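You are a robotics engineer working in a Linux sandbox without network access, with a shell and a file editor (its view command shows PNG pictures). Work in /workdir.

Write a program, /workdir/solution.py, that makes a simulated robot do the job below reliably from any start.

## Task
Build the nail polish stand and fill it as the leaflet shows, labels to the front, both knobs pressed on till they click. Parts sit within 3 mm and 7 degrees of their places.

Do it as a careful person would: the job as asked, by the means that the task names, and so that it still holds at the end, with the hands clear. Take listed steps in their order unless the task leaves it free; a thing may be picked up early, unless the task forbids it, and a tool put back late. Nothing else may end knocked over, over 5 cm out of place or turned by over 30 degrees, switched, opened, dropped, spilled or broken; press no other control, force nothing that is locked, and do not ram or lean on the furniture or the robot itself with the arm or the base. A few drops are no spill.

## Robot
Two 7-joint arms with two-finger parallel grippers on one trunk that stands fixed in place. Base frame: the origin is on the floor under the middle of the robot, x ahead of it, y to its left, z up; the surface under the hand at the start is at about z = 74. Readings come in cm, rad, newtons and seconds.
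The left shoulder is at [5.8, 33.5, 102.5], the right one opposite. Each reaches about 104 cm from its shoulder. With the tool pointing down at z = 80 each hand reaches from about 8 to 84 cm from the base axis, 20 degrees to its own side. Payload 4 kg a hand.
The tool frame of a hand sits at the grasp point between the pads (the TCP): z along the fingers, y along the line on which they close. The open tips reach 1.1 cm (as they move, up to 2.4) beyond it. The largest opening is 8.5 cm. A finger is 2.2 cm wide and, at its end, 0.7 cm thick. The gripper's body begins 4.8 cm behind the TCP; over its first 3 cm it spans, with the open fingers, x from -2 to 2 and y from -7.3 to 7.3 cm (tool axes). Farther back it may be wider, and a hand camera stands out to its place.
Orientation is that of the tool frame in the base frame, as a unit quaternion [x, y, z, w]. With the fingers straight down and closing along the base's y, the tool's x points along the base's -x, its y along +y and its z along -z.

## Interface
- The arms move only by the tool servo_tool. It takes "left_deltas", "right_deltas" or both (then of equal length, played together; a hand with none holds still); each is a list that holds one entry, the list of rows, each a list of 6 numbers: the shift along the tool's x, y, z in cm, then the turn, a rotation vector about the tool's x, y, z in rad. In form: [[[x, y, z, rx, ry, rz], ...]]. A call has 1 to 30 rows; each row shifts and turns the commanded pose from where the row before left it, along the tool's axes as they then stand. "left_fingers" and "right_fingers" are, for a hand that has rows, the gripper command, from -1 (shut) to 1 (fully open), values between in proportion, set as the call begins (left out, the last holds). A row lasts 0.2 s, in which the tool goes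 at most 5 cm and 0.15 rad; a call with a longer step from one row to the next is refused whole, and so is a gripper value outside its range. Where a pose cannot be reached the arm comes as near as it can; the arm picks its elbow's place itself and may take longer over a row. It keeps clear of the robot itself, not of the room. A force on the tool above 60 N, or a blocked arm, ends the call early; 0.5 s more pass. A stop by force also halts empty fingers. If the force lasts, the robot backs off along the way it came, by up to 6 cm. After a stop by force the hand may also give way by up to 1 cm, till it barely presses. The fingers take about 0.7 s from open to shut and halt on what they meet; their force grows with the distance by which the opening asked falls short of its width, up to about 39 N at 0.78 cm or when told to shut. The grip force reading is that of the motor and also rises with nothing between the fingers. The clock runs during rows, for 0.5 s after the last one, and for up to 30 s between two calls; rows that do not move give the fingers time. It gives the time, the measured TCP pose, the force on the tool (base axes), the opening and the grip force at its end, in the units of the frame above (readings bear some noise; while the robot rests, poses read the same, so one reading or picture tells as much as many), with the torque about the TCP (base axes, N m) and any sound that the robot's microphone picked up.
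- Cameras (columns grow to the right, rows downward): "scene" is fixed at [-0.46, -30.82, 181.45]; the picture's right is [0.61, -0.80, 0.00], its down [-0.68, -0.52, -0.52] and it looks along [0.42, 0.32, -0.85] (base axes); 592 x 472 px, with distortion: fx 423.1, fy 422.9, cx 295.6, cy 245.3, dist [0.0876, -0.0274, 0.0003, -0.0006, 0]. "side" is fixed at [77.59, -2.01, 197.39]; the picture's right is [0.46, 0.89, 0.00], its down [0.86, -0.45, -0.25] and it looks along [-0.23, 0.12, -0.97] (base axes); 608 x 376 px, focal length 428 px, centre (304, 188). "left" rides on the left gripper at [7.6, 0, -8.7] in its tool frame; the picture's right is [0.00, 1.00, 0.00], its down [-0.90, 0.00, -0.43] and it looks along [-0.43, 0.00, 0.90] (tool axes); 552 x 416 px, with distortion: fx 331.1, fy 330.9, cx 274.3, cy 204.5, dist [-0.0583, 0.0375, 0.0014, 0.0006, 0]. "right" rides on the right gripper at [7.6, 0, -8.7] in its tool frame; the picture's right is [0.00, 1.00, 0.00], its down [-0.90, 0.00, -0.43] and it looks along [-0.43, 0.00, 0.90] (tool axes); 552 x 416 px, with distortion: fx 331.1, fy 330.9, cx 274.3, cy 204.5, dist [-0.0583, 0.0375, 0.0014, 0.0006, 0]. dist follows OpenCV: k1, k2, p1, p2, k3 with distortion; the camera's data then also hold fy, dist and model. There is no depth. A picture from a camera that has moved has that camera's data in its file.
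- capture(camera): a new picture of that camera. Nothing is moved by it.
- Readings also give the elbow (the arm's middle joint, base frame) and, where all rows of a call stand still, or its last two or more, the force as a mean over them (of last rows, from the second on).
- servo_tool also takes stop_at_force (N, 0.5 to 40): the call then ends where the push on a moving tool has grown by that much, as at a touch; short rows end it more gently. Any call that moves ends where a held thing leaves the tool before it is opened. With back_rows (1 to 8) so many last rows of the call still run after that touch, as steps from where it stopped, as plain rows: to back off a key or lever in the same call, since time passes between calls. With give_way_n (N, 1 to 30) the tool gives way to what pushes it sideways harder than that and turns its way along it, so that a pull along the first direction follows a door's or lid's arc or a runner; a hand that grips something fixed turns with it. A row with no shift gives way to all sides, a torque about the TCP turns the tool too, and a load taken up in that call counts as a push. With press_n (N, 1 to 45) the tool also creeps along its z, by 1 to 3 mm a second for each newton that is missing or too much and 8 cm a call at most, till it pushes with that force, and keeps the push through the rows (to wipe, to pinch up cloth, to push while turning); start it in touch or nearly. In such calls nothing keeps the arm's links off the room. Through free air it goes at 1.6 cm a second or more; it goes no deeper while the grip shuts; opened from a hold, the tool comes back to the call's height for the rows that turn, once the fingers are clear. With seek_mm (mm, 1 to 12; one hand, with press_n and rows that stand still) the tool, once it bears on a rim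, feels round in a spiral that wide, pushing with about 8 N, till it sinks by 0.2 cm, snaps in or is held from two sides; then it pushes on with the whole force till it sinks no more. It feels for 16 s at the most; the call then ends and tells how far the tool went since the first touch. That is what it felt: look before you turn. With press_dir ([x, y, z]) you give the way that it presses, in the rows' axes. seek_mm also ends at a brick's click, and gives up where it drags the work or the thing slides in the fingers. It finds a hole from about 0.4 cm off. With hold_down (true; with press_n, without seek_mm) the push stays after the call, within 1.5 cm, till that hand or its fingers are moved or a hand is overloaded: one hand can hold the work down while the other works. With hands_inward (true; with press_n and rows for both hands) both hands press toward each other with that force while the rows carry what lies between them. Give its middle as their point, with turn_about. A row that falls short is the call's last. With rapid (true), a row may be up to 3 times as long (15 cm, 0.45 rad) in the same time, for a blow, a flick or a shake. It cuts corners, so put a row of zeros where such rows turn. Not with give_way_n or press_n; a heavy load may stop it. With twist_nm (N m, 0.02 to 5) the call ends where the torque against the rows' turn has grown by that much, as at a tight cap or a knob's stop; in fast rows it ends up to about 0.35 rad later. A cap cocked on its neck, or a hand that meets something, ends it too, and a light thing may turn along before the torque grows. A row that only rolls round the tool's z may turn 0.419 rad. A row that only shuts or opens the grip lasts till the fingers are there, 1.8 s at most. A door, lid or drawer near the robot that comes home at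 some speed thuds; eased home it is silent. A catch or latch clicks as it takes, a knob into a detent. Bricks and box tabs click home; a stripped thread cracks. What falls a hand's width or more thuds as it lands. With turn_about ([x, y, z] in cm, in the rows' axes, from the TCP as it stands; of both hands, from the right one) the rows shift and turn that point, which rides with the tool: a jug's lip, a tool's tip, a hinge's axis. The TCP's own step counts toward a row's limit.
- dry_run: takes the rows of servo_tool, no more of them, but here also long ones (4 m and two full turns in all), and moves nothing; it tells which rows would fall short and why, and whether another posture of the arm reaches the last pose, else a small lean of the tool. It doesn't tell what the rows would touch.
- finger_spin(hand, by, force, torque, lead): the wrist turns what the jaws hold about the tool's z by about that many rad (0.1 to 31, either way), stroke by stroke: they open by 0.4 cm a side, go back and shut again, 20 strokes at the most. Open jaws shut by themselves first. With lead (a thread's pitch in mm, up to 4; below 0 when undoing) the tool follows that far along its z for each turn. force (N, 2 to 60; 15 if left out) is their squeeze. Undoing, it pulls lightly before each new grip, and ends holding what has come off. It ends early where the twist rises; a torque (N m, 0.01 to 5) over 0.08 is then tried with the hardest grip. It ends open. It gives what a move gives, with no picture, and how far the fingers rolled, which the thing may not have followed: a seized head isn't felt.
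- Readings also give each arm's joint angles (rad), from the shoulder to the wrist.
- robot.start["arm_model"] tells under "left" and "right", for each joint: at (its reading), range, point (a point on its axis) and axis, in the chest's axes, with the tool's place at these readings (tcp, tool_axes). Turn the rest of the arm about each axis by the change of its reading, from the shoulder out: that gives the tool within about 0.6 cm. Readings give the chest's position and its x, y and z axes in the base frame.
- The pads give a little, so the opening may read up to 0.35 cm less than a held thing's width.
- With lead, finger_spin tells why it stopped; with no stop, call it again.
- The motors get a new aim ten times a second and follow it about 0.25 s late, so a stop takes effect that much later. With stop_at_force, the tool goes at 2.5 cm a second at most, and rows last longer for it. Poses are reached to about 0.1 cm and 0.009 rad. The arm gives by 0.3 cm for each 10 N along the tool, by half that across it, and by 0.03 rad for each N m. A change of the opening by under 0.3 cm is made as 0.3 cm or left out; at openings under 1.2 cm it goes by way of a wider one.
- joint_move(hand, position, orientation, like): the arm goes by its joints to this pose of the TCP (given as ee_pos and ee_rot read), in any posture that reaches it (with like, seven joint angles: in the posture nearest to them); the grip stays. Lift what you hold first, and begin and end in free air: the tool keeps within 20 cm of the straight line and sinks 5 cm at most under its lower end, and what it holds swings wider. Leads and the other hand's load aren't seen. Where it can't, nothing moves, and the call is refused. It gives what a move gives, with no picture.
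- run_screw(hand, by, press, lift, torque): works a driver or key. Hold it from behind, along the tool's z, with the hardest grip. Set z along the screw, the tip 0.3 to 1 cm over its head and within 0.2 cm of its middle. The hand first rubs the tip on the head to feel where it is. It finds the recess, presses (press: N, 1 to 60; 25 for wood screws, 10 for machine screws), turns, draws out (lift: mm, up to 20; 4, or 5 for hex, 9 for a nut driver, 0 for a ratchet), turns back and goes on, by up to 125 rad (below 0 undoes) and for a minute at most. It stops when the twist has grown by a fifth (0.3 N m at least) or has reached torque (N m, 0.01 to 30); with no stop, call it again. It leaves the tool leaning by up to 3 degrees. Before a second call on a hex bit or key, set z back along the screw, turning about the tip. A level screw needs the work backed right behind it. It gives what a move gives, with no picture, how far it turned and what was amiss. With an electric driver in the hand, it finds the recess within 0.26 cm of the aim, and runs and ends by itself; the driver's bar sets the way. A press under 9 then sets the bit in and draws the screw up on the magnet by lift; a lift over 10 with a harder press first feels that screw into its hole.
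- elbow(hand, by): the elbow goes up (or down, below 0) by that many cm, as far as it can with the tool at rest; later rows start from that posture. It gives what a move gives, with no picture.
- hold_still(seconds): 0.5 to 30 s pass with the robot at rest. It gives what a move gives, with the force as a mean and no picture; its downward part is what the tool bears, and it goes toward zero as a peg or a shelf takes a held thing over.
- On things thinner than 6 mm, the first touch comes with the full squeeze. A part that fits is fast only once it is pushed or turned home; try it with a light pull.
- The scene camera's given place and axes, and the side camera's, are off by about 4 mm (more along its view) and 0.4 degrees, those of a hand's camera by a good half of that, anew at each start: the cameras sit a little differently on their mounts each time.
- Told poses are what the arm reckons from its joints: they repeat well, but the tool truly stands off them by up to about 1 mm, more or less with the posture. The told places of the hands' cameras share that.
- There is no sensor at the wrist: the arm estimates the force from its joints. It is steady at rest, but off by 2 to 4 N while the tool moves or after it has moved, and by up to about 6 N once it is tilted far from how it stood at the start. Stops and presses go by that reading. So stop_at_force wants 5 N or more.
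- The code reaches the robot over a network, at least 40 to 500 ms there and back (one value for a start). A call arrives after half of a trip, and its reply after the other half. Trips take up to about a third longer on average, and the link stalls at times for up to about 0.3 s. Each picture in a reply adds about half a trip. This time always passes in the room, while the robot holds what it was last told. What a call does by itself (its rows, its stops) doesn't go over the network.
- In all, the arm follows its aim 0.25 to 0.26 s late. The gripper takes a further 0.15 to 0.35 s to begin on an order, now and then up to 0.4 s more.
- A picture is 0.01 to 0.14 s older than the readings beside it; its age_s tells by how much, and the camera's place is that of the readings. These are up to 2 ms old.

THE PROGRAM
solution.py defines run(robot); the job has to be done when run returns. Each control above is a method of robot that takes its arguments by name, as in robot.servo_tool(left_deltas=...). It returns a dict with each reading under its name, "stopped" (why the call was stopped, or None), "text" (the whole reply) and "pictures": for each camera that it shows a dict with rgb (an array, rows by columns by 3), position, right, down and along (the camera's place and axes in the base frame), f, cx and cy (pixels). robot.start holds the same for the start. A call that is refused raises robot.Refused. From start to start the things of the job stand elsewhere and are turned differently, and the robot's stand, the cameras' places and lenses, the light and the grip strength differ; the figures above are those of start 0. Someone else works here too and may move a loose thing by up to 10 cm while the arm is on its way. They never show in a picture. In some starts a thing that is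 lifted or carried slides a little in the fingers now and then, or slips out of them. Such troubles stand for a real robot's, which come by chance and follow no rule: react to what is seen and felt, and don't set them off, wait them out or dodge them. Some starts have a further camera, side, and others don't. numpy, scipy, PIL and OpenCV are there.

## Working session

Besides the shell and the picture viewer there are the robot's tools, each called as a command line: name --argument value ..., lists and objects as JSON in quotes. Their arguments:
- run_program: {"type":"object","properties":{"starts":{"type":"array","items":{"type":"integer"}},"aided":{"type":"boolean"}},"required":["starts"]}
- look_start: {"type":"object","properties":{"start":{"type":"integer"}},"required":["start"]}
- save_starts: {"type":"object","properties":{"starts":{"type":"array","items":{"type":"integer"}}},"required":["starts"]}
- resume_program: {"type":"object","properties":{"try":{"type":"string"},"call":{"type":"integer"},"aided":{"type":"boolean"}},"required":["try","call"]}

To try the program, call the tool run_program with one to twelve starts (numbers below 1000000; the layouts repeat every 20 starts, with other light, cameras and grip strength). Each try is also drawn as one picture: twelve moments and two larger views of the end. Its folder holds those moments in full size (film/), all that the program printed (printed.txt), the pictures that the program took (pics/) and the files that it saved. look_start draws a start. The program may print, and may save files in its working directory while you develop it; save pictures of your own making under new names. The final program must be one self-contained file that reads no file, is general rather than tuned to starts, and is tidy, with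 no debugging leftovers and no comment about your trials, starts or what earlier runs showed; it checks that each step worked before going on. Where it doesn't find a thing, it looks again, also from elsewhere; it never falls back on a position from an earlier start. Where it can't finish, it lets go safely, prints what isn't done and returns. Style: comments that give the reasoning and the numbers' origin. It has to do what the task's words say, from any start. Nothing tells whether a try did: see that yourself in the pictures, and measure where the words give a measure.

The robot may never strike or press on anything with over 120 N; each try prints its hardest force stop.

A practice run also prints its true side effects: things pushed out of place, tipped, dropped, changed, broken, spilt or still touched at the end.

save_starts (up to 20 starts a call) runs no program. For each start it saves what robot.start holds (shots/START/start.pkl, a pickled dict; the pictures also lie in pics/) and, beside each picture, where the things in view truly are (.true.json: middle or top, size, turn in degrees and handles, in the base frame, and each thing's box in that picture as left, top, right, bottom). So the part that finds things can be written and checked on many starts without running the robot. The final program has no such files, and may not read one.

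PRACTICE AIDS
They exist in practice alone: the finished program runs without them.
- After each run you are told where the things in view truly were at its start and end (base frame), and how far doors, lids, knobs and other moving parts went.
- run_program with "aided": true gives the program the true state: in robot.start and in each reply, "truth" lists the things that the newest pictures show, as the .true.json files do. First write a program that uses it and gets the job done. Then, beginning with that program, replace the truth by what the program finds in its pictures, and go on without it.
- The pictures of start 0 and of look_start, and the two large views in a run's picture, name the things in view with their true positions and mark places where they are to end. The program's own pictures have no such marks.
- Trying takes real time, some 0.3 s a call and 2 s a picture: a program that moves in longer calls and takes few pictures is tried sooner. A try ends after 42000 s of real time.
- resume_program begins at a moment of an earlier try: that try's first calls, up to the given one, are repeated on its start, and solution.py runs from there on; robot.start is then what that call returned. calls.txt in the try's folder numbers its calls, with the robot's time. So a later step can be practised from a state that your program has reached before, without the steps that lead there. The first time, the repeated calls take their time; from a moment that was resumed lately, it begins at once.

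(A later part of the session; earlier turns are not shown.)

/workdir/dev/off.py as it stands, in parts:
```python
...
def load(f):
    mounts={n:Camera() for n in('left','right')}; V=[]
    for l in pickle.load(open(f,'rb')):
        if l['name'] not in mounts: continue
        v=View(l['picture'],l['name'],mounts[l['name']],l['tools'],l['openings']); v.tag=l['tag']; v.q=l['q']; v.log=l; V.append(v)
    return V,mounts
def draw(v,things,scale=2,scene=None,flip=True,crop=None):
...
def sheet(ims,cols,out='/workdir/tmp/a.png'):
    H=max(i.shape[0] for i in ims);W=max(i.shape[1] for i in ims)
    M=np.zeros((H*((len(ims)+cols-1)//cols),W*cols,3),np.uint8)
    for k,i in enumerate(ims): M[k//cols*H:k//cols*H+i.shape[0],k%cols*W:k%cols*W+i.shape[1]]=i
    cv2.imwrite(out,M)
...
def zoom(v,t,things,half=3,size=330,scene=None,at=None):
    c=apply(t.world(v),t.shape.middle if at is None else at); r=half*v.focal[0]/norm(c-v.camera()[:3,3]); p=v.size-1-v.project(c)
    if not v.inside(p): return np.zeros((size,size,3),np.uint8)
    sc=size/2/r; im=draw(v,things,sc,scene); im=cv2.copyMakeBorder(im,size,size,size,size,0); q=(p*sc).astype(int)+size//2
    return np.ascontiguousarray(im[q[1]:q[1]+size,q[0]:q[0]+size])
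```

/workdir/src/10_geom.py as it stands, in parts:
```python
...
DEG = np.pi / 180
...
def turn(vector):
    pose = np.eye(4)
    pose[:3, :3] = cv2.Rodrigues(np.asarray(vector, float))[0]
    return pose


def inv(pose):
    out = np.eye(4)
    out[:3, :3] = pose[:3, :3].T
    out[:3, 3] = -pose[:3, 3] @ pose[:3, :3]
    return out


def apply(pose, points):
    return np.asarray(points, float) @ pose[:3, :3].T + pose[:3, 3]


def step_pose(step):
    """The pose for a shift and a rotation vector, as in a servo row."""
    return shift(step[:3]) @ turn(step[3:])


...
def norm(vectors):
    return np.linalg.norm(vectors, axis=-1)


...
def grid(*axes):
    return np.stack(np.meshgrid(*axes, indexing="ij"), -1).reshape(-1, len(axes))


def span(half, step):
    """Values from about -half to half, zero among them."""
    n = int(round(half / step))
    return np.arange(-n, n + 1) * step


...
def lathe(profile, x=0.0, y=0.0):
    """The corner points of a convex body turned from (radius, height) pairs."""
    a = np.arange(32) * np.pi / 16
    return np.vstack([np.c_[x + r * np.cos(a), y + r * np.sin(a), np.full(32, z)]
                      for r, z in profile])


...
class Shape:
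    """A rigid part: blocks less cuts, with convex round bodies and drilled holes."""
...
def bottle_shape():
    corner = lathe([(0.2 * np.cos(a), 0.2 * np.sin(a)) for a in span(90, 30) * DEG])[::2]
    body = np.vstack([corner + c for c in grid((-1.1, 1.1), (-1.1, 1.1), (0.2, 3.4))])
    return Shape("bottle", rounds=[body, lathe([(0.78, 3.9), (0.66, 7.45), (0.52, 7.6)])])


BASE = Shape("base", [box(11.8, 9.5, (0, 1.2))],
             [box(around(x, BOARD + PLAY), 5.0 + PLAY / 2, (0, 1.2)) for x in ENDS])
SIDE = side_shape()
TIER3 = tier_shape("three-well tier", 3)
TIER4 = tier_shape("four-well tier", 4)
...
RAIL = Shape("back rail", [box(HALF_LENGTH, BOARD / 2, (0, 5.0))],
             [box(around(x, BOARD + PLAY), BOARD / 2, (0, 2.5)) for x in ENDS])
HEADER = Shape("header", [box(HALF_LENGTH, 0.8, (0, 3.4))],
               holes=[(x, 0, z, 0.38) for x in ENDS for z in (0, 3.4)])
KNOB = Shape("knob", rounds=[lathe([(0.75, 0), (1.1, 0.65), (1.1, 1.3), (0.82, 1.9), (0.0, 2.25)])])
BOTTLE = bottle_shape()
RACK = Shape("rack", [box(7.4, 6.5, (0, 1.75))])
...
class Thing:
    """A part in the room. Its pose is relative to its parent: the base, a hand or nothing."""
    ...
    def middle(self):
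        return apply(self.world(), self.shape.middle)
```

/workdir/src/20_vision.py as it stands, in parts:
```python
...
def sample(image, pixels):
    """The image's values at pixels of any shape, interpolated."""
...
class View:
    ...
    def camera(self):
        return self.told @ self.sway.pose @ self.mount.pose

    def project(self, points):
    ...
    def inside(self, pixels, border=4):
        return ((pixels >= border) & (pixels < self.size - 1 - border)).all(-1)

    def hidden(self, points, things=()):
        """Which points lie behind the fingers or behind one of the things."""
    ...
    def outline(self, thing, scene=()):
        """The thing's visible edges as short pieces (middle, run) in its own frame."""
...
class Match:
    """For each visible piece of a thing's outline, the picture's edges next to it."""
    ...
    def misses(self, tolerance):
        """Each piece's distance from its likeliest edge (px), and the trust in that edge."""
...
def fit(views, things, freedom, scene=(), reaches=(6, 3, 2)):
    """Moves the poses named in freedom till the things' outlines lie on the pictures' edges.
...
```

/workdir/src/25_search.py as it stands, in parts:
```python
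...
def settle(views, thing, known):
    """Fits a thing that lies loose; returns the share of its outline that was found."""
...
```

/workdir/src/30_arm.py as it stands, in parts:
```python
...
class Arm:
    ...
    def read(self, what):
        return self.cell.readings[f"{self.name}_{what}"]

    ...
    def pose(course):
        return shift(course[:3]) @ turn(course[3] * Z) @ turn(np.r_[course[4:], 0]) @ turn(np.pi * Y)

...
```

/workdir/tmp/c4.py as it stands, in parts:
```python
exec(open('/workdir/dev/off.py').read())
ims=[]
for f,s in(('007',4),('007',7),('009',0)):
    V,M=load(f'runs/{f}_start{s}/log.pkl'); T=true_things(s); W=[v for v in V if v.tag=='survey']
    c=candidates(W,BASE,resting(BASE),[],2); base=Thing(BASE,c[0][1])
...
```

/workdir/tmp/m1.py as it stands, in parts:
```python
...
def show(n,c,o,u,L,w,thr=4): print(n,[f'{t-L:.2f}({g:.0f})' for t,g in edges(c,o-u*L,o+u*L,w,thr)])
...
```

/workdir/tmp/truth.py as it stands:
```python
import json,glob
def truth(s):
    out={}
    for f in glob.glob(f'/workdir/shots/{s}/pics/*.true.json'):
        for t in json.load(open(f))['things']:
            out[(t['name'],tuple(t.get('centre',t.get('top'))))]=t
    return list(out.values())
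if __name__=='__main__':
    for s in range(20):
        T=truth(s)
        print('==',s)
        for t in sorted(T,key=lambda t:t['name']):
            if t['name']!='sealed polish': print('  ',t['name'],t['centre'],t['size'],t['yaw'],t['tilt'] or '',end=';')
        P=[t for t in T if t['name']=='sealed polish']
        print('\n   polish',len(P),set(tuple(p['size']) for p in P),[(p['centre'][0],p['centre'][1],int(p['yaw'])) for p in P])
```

```bash
cd /workdir && grep -v "^  pic\|^  align" $(ls -d runs/* | tail -1)/notes.txt | cut -c1-220 | sed -n '/== back rail/,$p' | head -32; cat > dev/show.py <<'E'
# show.py run cols scale idx... : pictures with the things as known at the NEXT picture (i.e. after fitting)
exec(open('/workdir/dev/off.py').read())
SH={s.name:s for s in(BASE,SIDE,TIER3,TIER4,RAIL,HEADER,KNOB,BOTTLE,RACK)}
class FakeArm:
    def __init__(s,n): s.name=n
    def world(s,view=None): return view.tools[s.name]
def things_of(l):
    T=[Thing(SH[n],p,c) for n,c,p,_ in l]
    for t,x in zip(T,l): t.parent=None if x[3] is None else [u for u in T if u.shape is BASE][0] if x[3]=='base' else FakeArm(x[3])
    return T
def run_dir(r): return sorted(glob.glob(f'/workdir/runs/{r}*'))[-1]
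if __name__=='__main__':
    V,M=load(run_dir(sys.argv[1])+'/log.pkl'); ims=[]
    for i in map(int,sys.argv[4:]):
        v=V[i]
        for k in M: M[k].pose=V[-1].log['mounts'][k]
        im=draw(v,[t for t in things_of(v.log.get('after',v.log['things'])) if t.shape is not RACK],float(sys.argv[3])); cv2.putText(im,f'{i} {v.tag}',(4,14),0,.5,(0,255,255),1); ims.append(im)
    sheet(ims,int(sys.argv[2]))
E
grep "^  pic" runs/011_start0/notes.txt | tail -n +31 | tr '\n' ' '; python3 dev/show.py 011 3 1 27 35 36 38 39 40
```

```text
== back rail
pre left 0.99 [ 0.068  0.037 -0.001 -0.001 -0.084 -0.007] grasp [ 1.500 -0.000  5.219] [-0.000  0.000 -1.000] 2.7
grip 0.94 38.8 [ 0.195  0.015 -0.097  0.204  0.051  0.123]
measure [0.980 0.430 0.950 0.990 0.950 0.990] [-0.004 -0.019 -0.036 -0.014 -0.039 -0.011] load 0.97 [ 0.000  0.004 -0.055 -0.045 -0.308 -0.131]
lowered  [-0.049  0.048  0.192 -0.049  0.018  0.226] [-3.6, 0.1, 3.4] [0.01, 0.08, -0.06]
measure [0.970 0.000 0.890 0.990 0.960 0.840] [-0.004  0.017  0.002 -0.015  0.027  0.016] load 0.98 [ 0.000  0.005  0.014 -0.147 -0.282  0.004]
SEEN [-0.048  0.032  0.256 -0.048  0.006  0.188]
PLACED back rail 0.99 [ 0.006  0.007  0.065 -0.106  0.213 -0.011] 318.1
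== brown bottle
faces [-0.562  0.000  4.590  0.000]
pre left 0.9 [-0.009  0.045 -0.023  0.212  0.100 -1.593] grasp [-0.000 -0.000  6.816] [ 0.000  0.000 -1.000] 3.3
label 4.1840450805477705
faces [ 4.579  0.000 -0.681  0.000]
pre left 0.92 [-0.024  0.030 -0.022  0.144  0.149  0.041] grasp [-0.000 -0.000  6.816] [ 0.000  0.000 -1.000] 3.3
label 8.16882652428033
faces [ 5.853  0.000 -1.096  0.000]
pre left 0.91 [-0.002  0.042 -0.023  0.144  0.106  0.514] grasp [-0.000 -0.000  6.816] [ 0.000  0.000 -1.000] 3.3
label 8.314280665312435
faces [ 6.702  0.000 -1.326  0.000]
pre left 0.91 [-0.011  0.021 -0.021  0.179 -0.004  0.317] grasp [-0.000 -0.000  6.816] [ 0.000  0.000 -1.000] 3.3
label 5.657009081874419
faces [ 6.631  0.000 -1.373  0.000]
pre left 0.91 [-0.004  0.035 -0.013  0.234 -0.008  0.383] grasp [-0.000 -0.000  6.816] [ 0.000  0.000 -1.000] 3.3
label 12.336031565430721
faces [ 7.810  0.000 -1.519  0.000]
pre left 0.89 [ 0.006  0.032 -0.008  0.242 -0.061  0.381] grasp [-0.000 -0.000  6.816] [ 0.000  0.000 -1.000] 3.3
label 7.609066744718191
grip 1.44 38.7 [ 0.038  0.115 -0.191 -0.303  0.163 -0.049]
measure [0.700 0.980 0.910 1.000 0.890 0.980 0.970] [ 0.031  0.017  0.043  0.015  0.037 -0.007] load 0.78 [ 0.024  0.055 -0.251 -2.058 -1.245  2.147]
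  ! 361.5 follow stopped in row 7 (left hand): the force on the tool changed by as much as was asked; the commanded pose now lies on the row's line, as far along as the tool got 
lowered stopped in row 7 (left ha [-0.058  0.025  0.559 -0.066  0.033  0.571] [-0.1, -1.2, 2.5] [0.06, 0.16, 0.06]
measure [0.000 0.900 0.950 0.980 0.900 0.980 0.950] [-0.017 -0.000  0.005  0.029 -0.024  0.003] load 0.71 [ 0.020  0.055 -0.071 -0.985 -0.488  0.175]
  pic 30 right measure   pic 31 right insert   pic 32 left fetch   pic 33 left measure   pic 34 left measure   pic 35 left insert   pic 36 left fetch   pic 37 left measure   pic 38 left measure   pic 39 left insert   pic 40 left fetch   pic 41 left fetch   pic 42 left fetch   pic 43 left fetch   pic 44 left fetch   pic 45 left fetch   pic 46 left measure   pic 47 left measure   pic 48 left measure   pic 49 left measure   pic 50 left measure   pic 51 left measure   pic 52 left measure   pic 53 left measure   pic 54 left measure   pic 55 left measure   pic 56 left measure   pic 57 left measure 
```

View /workdir/tmp/a.png

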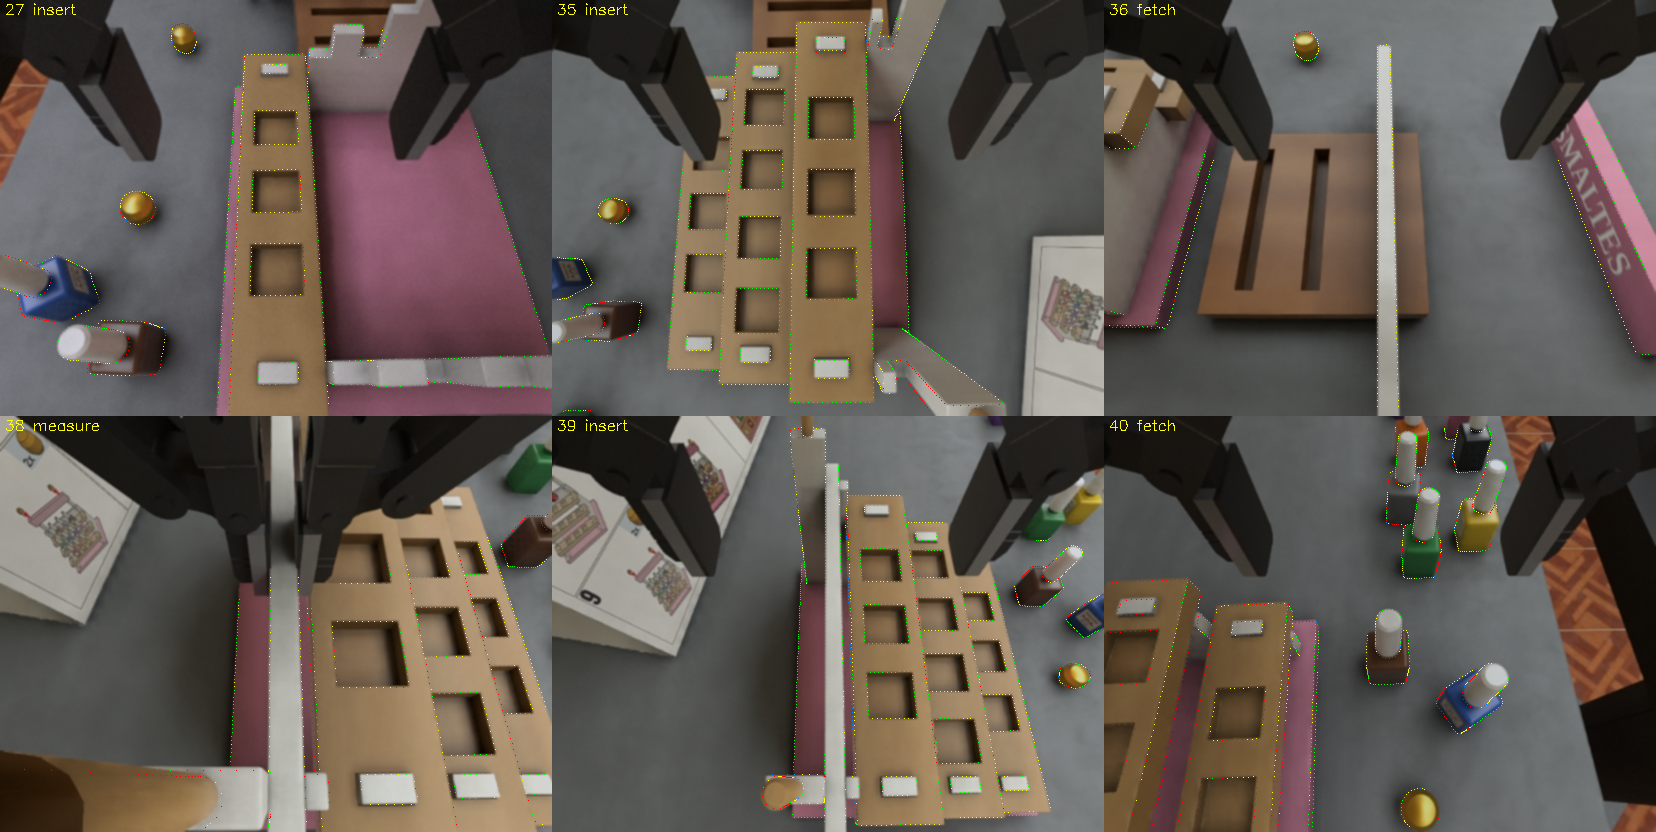

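```bash
cd /workdir && cat > tmp/c5.py <<'E'
__name__='x'; exec(open('/workdir/dev/show.py').read())
V,M=load(run_dir('011')+'/log.pkl')
for k in M: M[k].pose=V[-1].log['mounts'][k]
ims=[]
for i,c in((41,'brown'),(41,'blue'),(27,'blue'),(27,'brown'),(24,'green'),(46,'brown'),(47,'brown'),(48,'brown'),(57,'brown'),(29,'blue')):
    T=things_of(V[min(i+1,57)].log['things']); t=[t for t in T if t.colour==c][0]; V[i].rgb=V[i].rgb*1.7
    ims.append(zoom(V[i],t,[t],3,at=(0,0,2.5)))
sheet(ims,5)
E
python3 tmp/c5.py; grep "SEEN\|lowered\|^measure" runs/011_start0/notes.txt | tail -n 21 | sed 's/.*load/load/' | cut -c1-120
```

```text
SEEN [-0.021  0.090  0.471 -0.021  0.091  0.508]
load 0.81 [-0.045 -0.030 -0.096 -1.346  0.531  0.190]
lowered stopped in row 7 (left ha [0.048 0.042 0.475 0.043 0.047 0.464] [0.1, -0.4, 3.0] [-0.1, 0.12, -0.17]
load 0.96 [ 0.004  0.020 -0.010  0.462 -0.152  0.717]
SEEN [0.013 0.085 0.490 0.041 0.058 0.452]
load 0.83 [-0.046 -0.039 -0.114 -1.289  0.294  0.481]
lowered  [0.073 0.018 0.369 0.070 0.022 0.372] [-0.9, 0.2, 8.1] [-0.04, 0.28, 0.1]
load 0.94 [ 0.028  0.025  0.023  0.031 -0.057  0.545]
SEEN [0.040 0.049 0.396 0.062 0.027 0.392]
load 0.94 [-0.039 -0.128 -0.156 -2.400  0.367  1.793]
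lowered  [0.068 0.038 0.290 0.066 0.040 0.307] [0.0, 0.7, 8.3] [-0.12, 0.5, -0.02]
load 0.91 [ 0.021  0.084  0.004  0.441 -0.242 -0.484]
SEEN [0.063 0.069 0.319 0.039 0.094 0.304]
load 0.92 [ 0.010 -0.005  0.044  0.456 -0.005 -0.753]
lowered  [0.010 0.112 0.337 0.014 0.108 0.330] [-0.9, 0.5, 7.6] [-0.03, 0.03, -0.01]
load 0.93 [ 0.026 -0.004  0.033  0.252 -0.174 -0.051]
SEEN [0.025 0.100 0.370 0.027 0.098 0.344]
load 0.92 [-0.036 -0.086 -0.136 -2.072  0.570  1.501]
lowered  [0.082 0.055 0.282 0.079 0.059 0.263] [-1.2, -1.0, 6.5] [-0.06, 0.17, 0.08]
load 0.88 [-0.035  0.022  0.040  0.683  0.226 -0.891]
SEEN [0.079 0.051 0.331 0.032 0.099 0.293]
```

View /workdir/tmp/a.png

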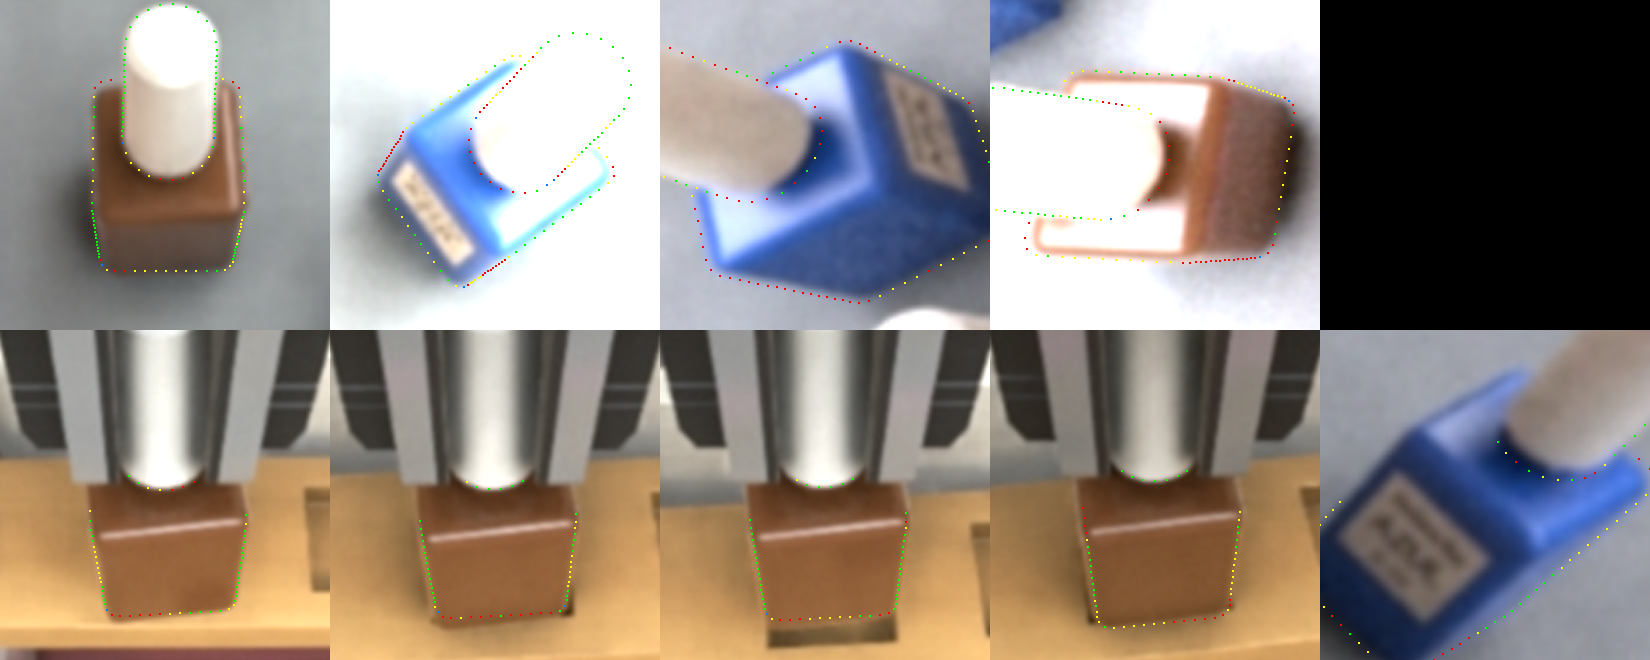

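```bash
cd /workdir
cat >> dev/off.py <<'E'
def pair_ls(pairs,make,p,freedom,its=6,reach=3,damp=30):
    p=np.array(p,float)
    for it in range(its):
        A=[];b=[];W=[]; s0=make(p); S=[make(p+.02*np.eye(len(p))[k]) for k in range(len(p))]; H=np.eye(len(p))*damp; g=np.zeros(len(p))
        for v,t,scene in pairs:
            t.shape=s0; fit([v],[t],{t:freedom},scene,(reach,))
            m=Match(v,t,scene,reach)
            if len(m.points)<8: continue
            miss,tr=m.misses(reach/2); J=[]
            for s in S:
                t.shape=s; pc=v.outline(t,[]); q=v.project(apply(t.world(v),(pc[:,None,:3]+np.linspace(-.5,.5,5)[:,None]*pc[:,None,3:]).reshape(-1,3)))
                d=q[None]-m.pixels[:,None]; j=np.argmin(norm(d),1); J.append(np.clip((d[np.arange(len(j)),j]*m.normal).sum(1)/.02,-40,40))
            t.shape=s0
            for k in (0,1,5): J.append(((v.project(apply(t.world(v)@step_pose(np.eye(6)[k]*.001),m.points))-m.pixels)*m.normal).sum(1)/.001)
            A=np.array(J).T; w=tr*m.weight; F=A.T@(A*w[:,None])+np.eye(len(J))*1e-3; f=A.T@(w*miss); n=len(p); K=F[:n,n:]@np.linalg.inv(F[n:,n:]+np.eye(3))
            H+=F[:n,:n]-K@F[n:,:n]; g+=f[:n]-K@f[n:]; b.append(miss); W.append(w)
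        p+=np.linalg.solve(H,g)
    b=np.concatenate(b);W=np.concatenate(W); print(len(pairs),p,np.sqrt((W*b*b).sum()/W.sum()))
    return p
E
cat > tmp/c5.py <<'E'
__name__='x'; exec(open('/workdir/dev/show.py').read())
V,M=load(run_dir('011')+'/log.pkl')
for k in M: M[k].pose=V[-1].log['mounts'][k]
P=[];K=[]
for v in V[14:42]:
    T=things_of(v.log['things'])
    for t in T:
        if t.shape in(BOTTLE,KNOB) and norm(t.middle()-v.camera()[:3,3])<32 and v.inside(v.project(t.middle()),30) and not v.hidden(t.middle()[None],[u for u in T if u is not t])[0]:
            if fit([v],[t],{t:[.2,.2,0,0,0,.1]},T,(6,3))[0]>.7: (P if t.shape is BOTTLE else K).append((v,t,T))
def mk(p):
    w,r,h,r0,z0,r1,z1,r2=p
    corner = lathe([(r * np.cos(a), r * np.sin(a)) for a in span(90, 30) * DEG])[::2]
    body = np.vstack([corner + c for c in grid((r-w, w-r), (r-w, w-r), (r, h-r))])
    return Shape("bottle", rounds=[body, lathe([(r0, z0), (r1, z1), (r2, 7.6)])])
p=pair_ls(P,mk,[1.3,.2,3.6,.78,3.9,.66,7.45,.52],[.2,.2,0,0,0,.1],8)
P.sort(key=lambda x:norm(x[1].middle()-x[0].camera()[:3,3]))
pair_ls(P[:12],mk,p,[.2,.2,0,0,0,.1],4)
for v in V: v.rgb*=1.3
sheet([zoom(v,t,[t],4) for v,t,T in P[:10]],5)
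E
python3 tmp/c5.py
```

```text
15 [ 1.282  0.283  3.612  0.759  4.122  0.664  7.432  0.521] 0.3245229760169984
12 [ 1.281  0.283  3.623  0.758  4.128  0.664  7.440  0.529] 0.31201899559711527
```

View /workdir/tmp/a.png

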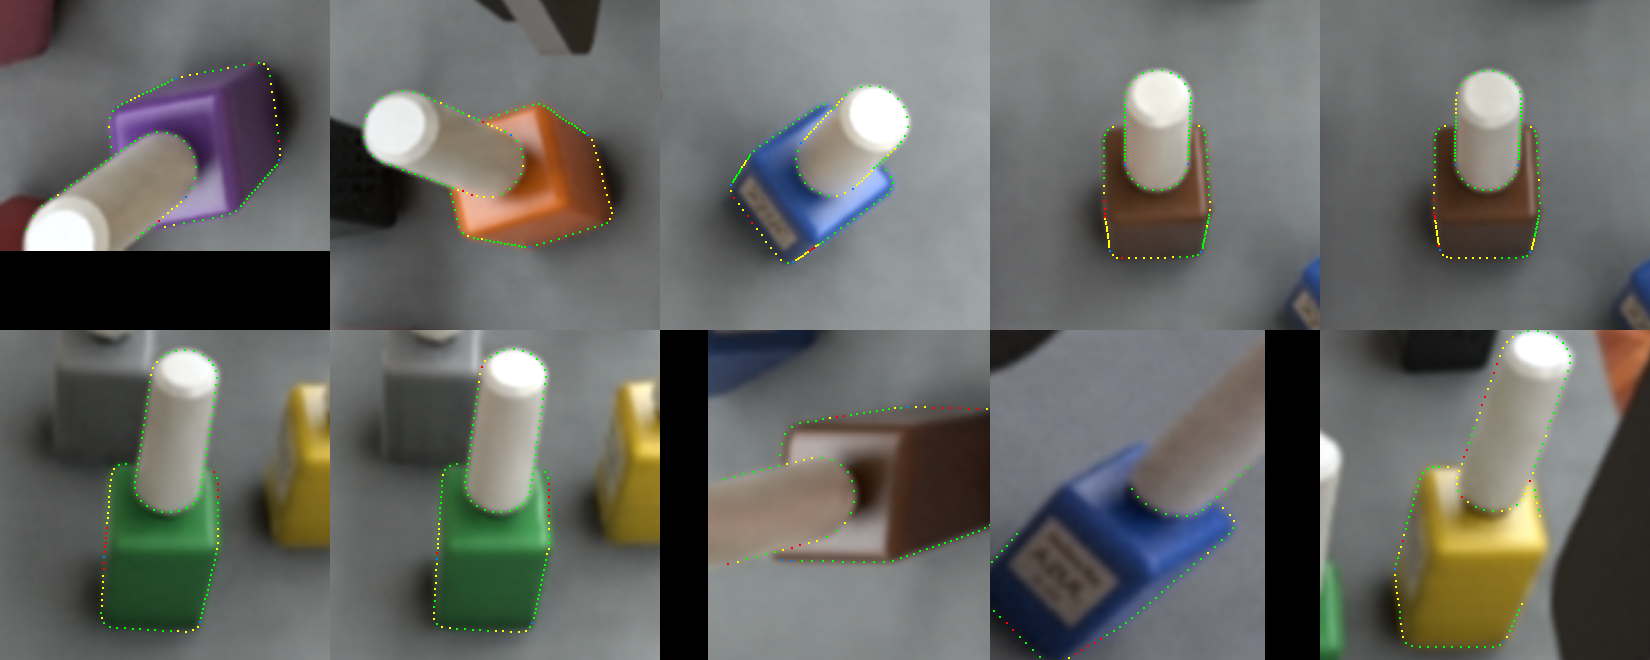

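```bash
cd /workdir && python3 - <<'E'
s=open('src/10_geom.py').read()
s=s.replace("(0.2 * np.cos(a), 0.2 * np.sin(a))","(0.3 * np.cos(a), 0.3 * np.sin(a))").replace("grid((-1.1, 1.1), (-1.1, 1.1), (0.2, 3.4))","grid((-0.99, 0.99), (-0.99, 0.99), (0.3, 3.3))").replace("(0.78, 3.9), (0.66, 7.45)","(0.76, 4.12), (0.66, 7.44)")
open('src/10_geom.py','w').write(s)
E
cat > tmp/c6.py <<'E'
__name__='x'; exec(open('/workdir/dev/show.py').read())
V,M=load(run_dir('011')+'/log.pkl')
for k in M: M[k].pose=V[-1].log['mounts'][k]
T=things_of(V[14].log['things']); W=V[:14]; ims=[]
fit(W,[t for t in T if t.shape in(BASE,TIER3,TIER4)],{v.sway:[.03]*3+[.0005]*3 for v in W},T,(3,))
for t in T:
    if t.shape is not BOTTLE: continue
    settle(W,t,T)
    for a in range(4):
        P=t.pose@turn(a*np.pi/2*Z); pts=apply(P,grid(span(1.6,.04),[-1.3],1.8-span(2.1,.04))); c=[]
        for v in W:
            e=apply(inv(P),v.camera()[:3,3])+1.3*Y-1.9*Z; m=apply(P,[[0,-1.3,1.9]])
            if v.inside(v.project(m),10)[0] and not v.hidden(m,[u for u in T if u is not t])[0] and e[1]<0: c.append((-e[1]/norm(e)**2,-e[1]/norm(e),v))
        c.sort(key=lambda x:-x[0])
        for k in range(2):
            if k>=len(c): ims.append(np.zeros((105,81,3),np.uint8)); continue
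            im=np.ascontiguousarray(np.clip(sample(c[k][2].rgb,c[k][2].project(pts)).reshape(81,-1,3).transpose(1,0,2)[...,::-1]*1.6,0,255).astype(np.uint8)); cv2.putText(im,f'{a}:{c[k][1]:.2f}',(2,10),0,.35,(0,0,0),1); ims.append(im)
sheet(ims,16)
E
python3 tmp/c6.py
```

```text
(no output)
```

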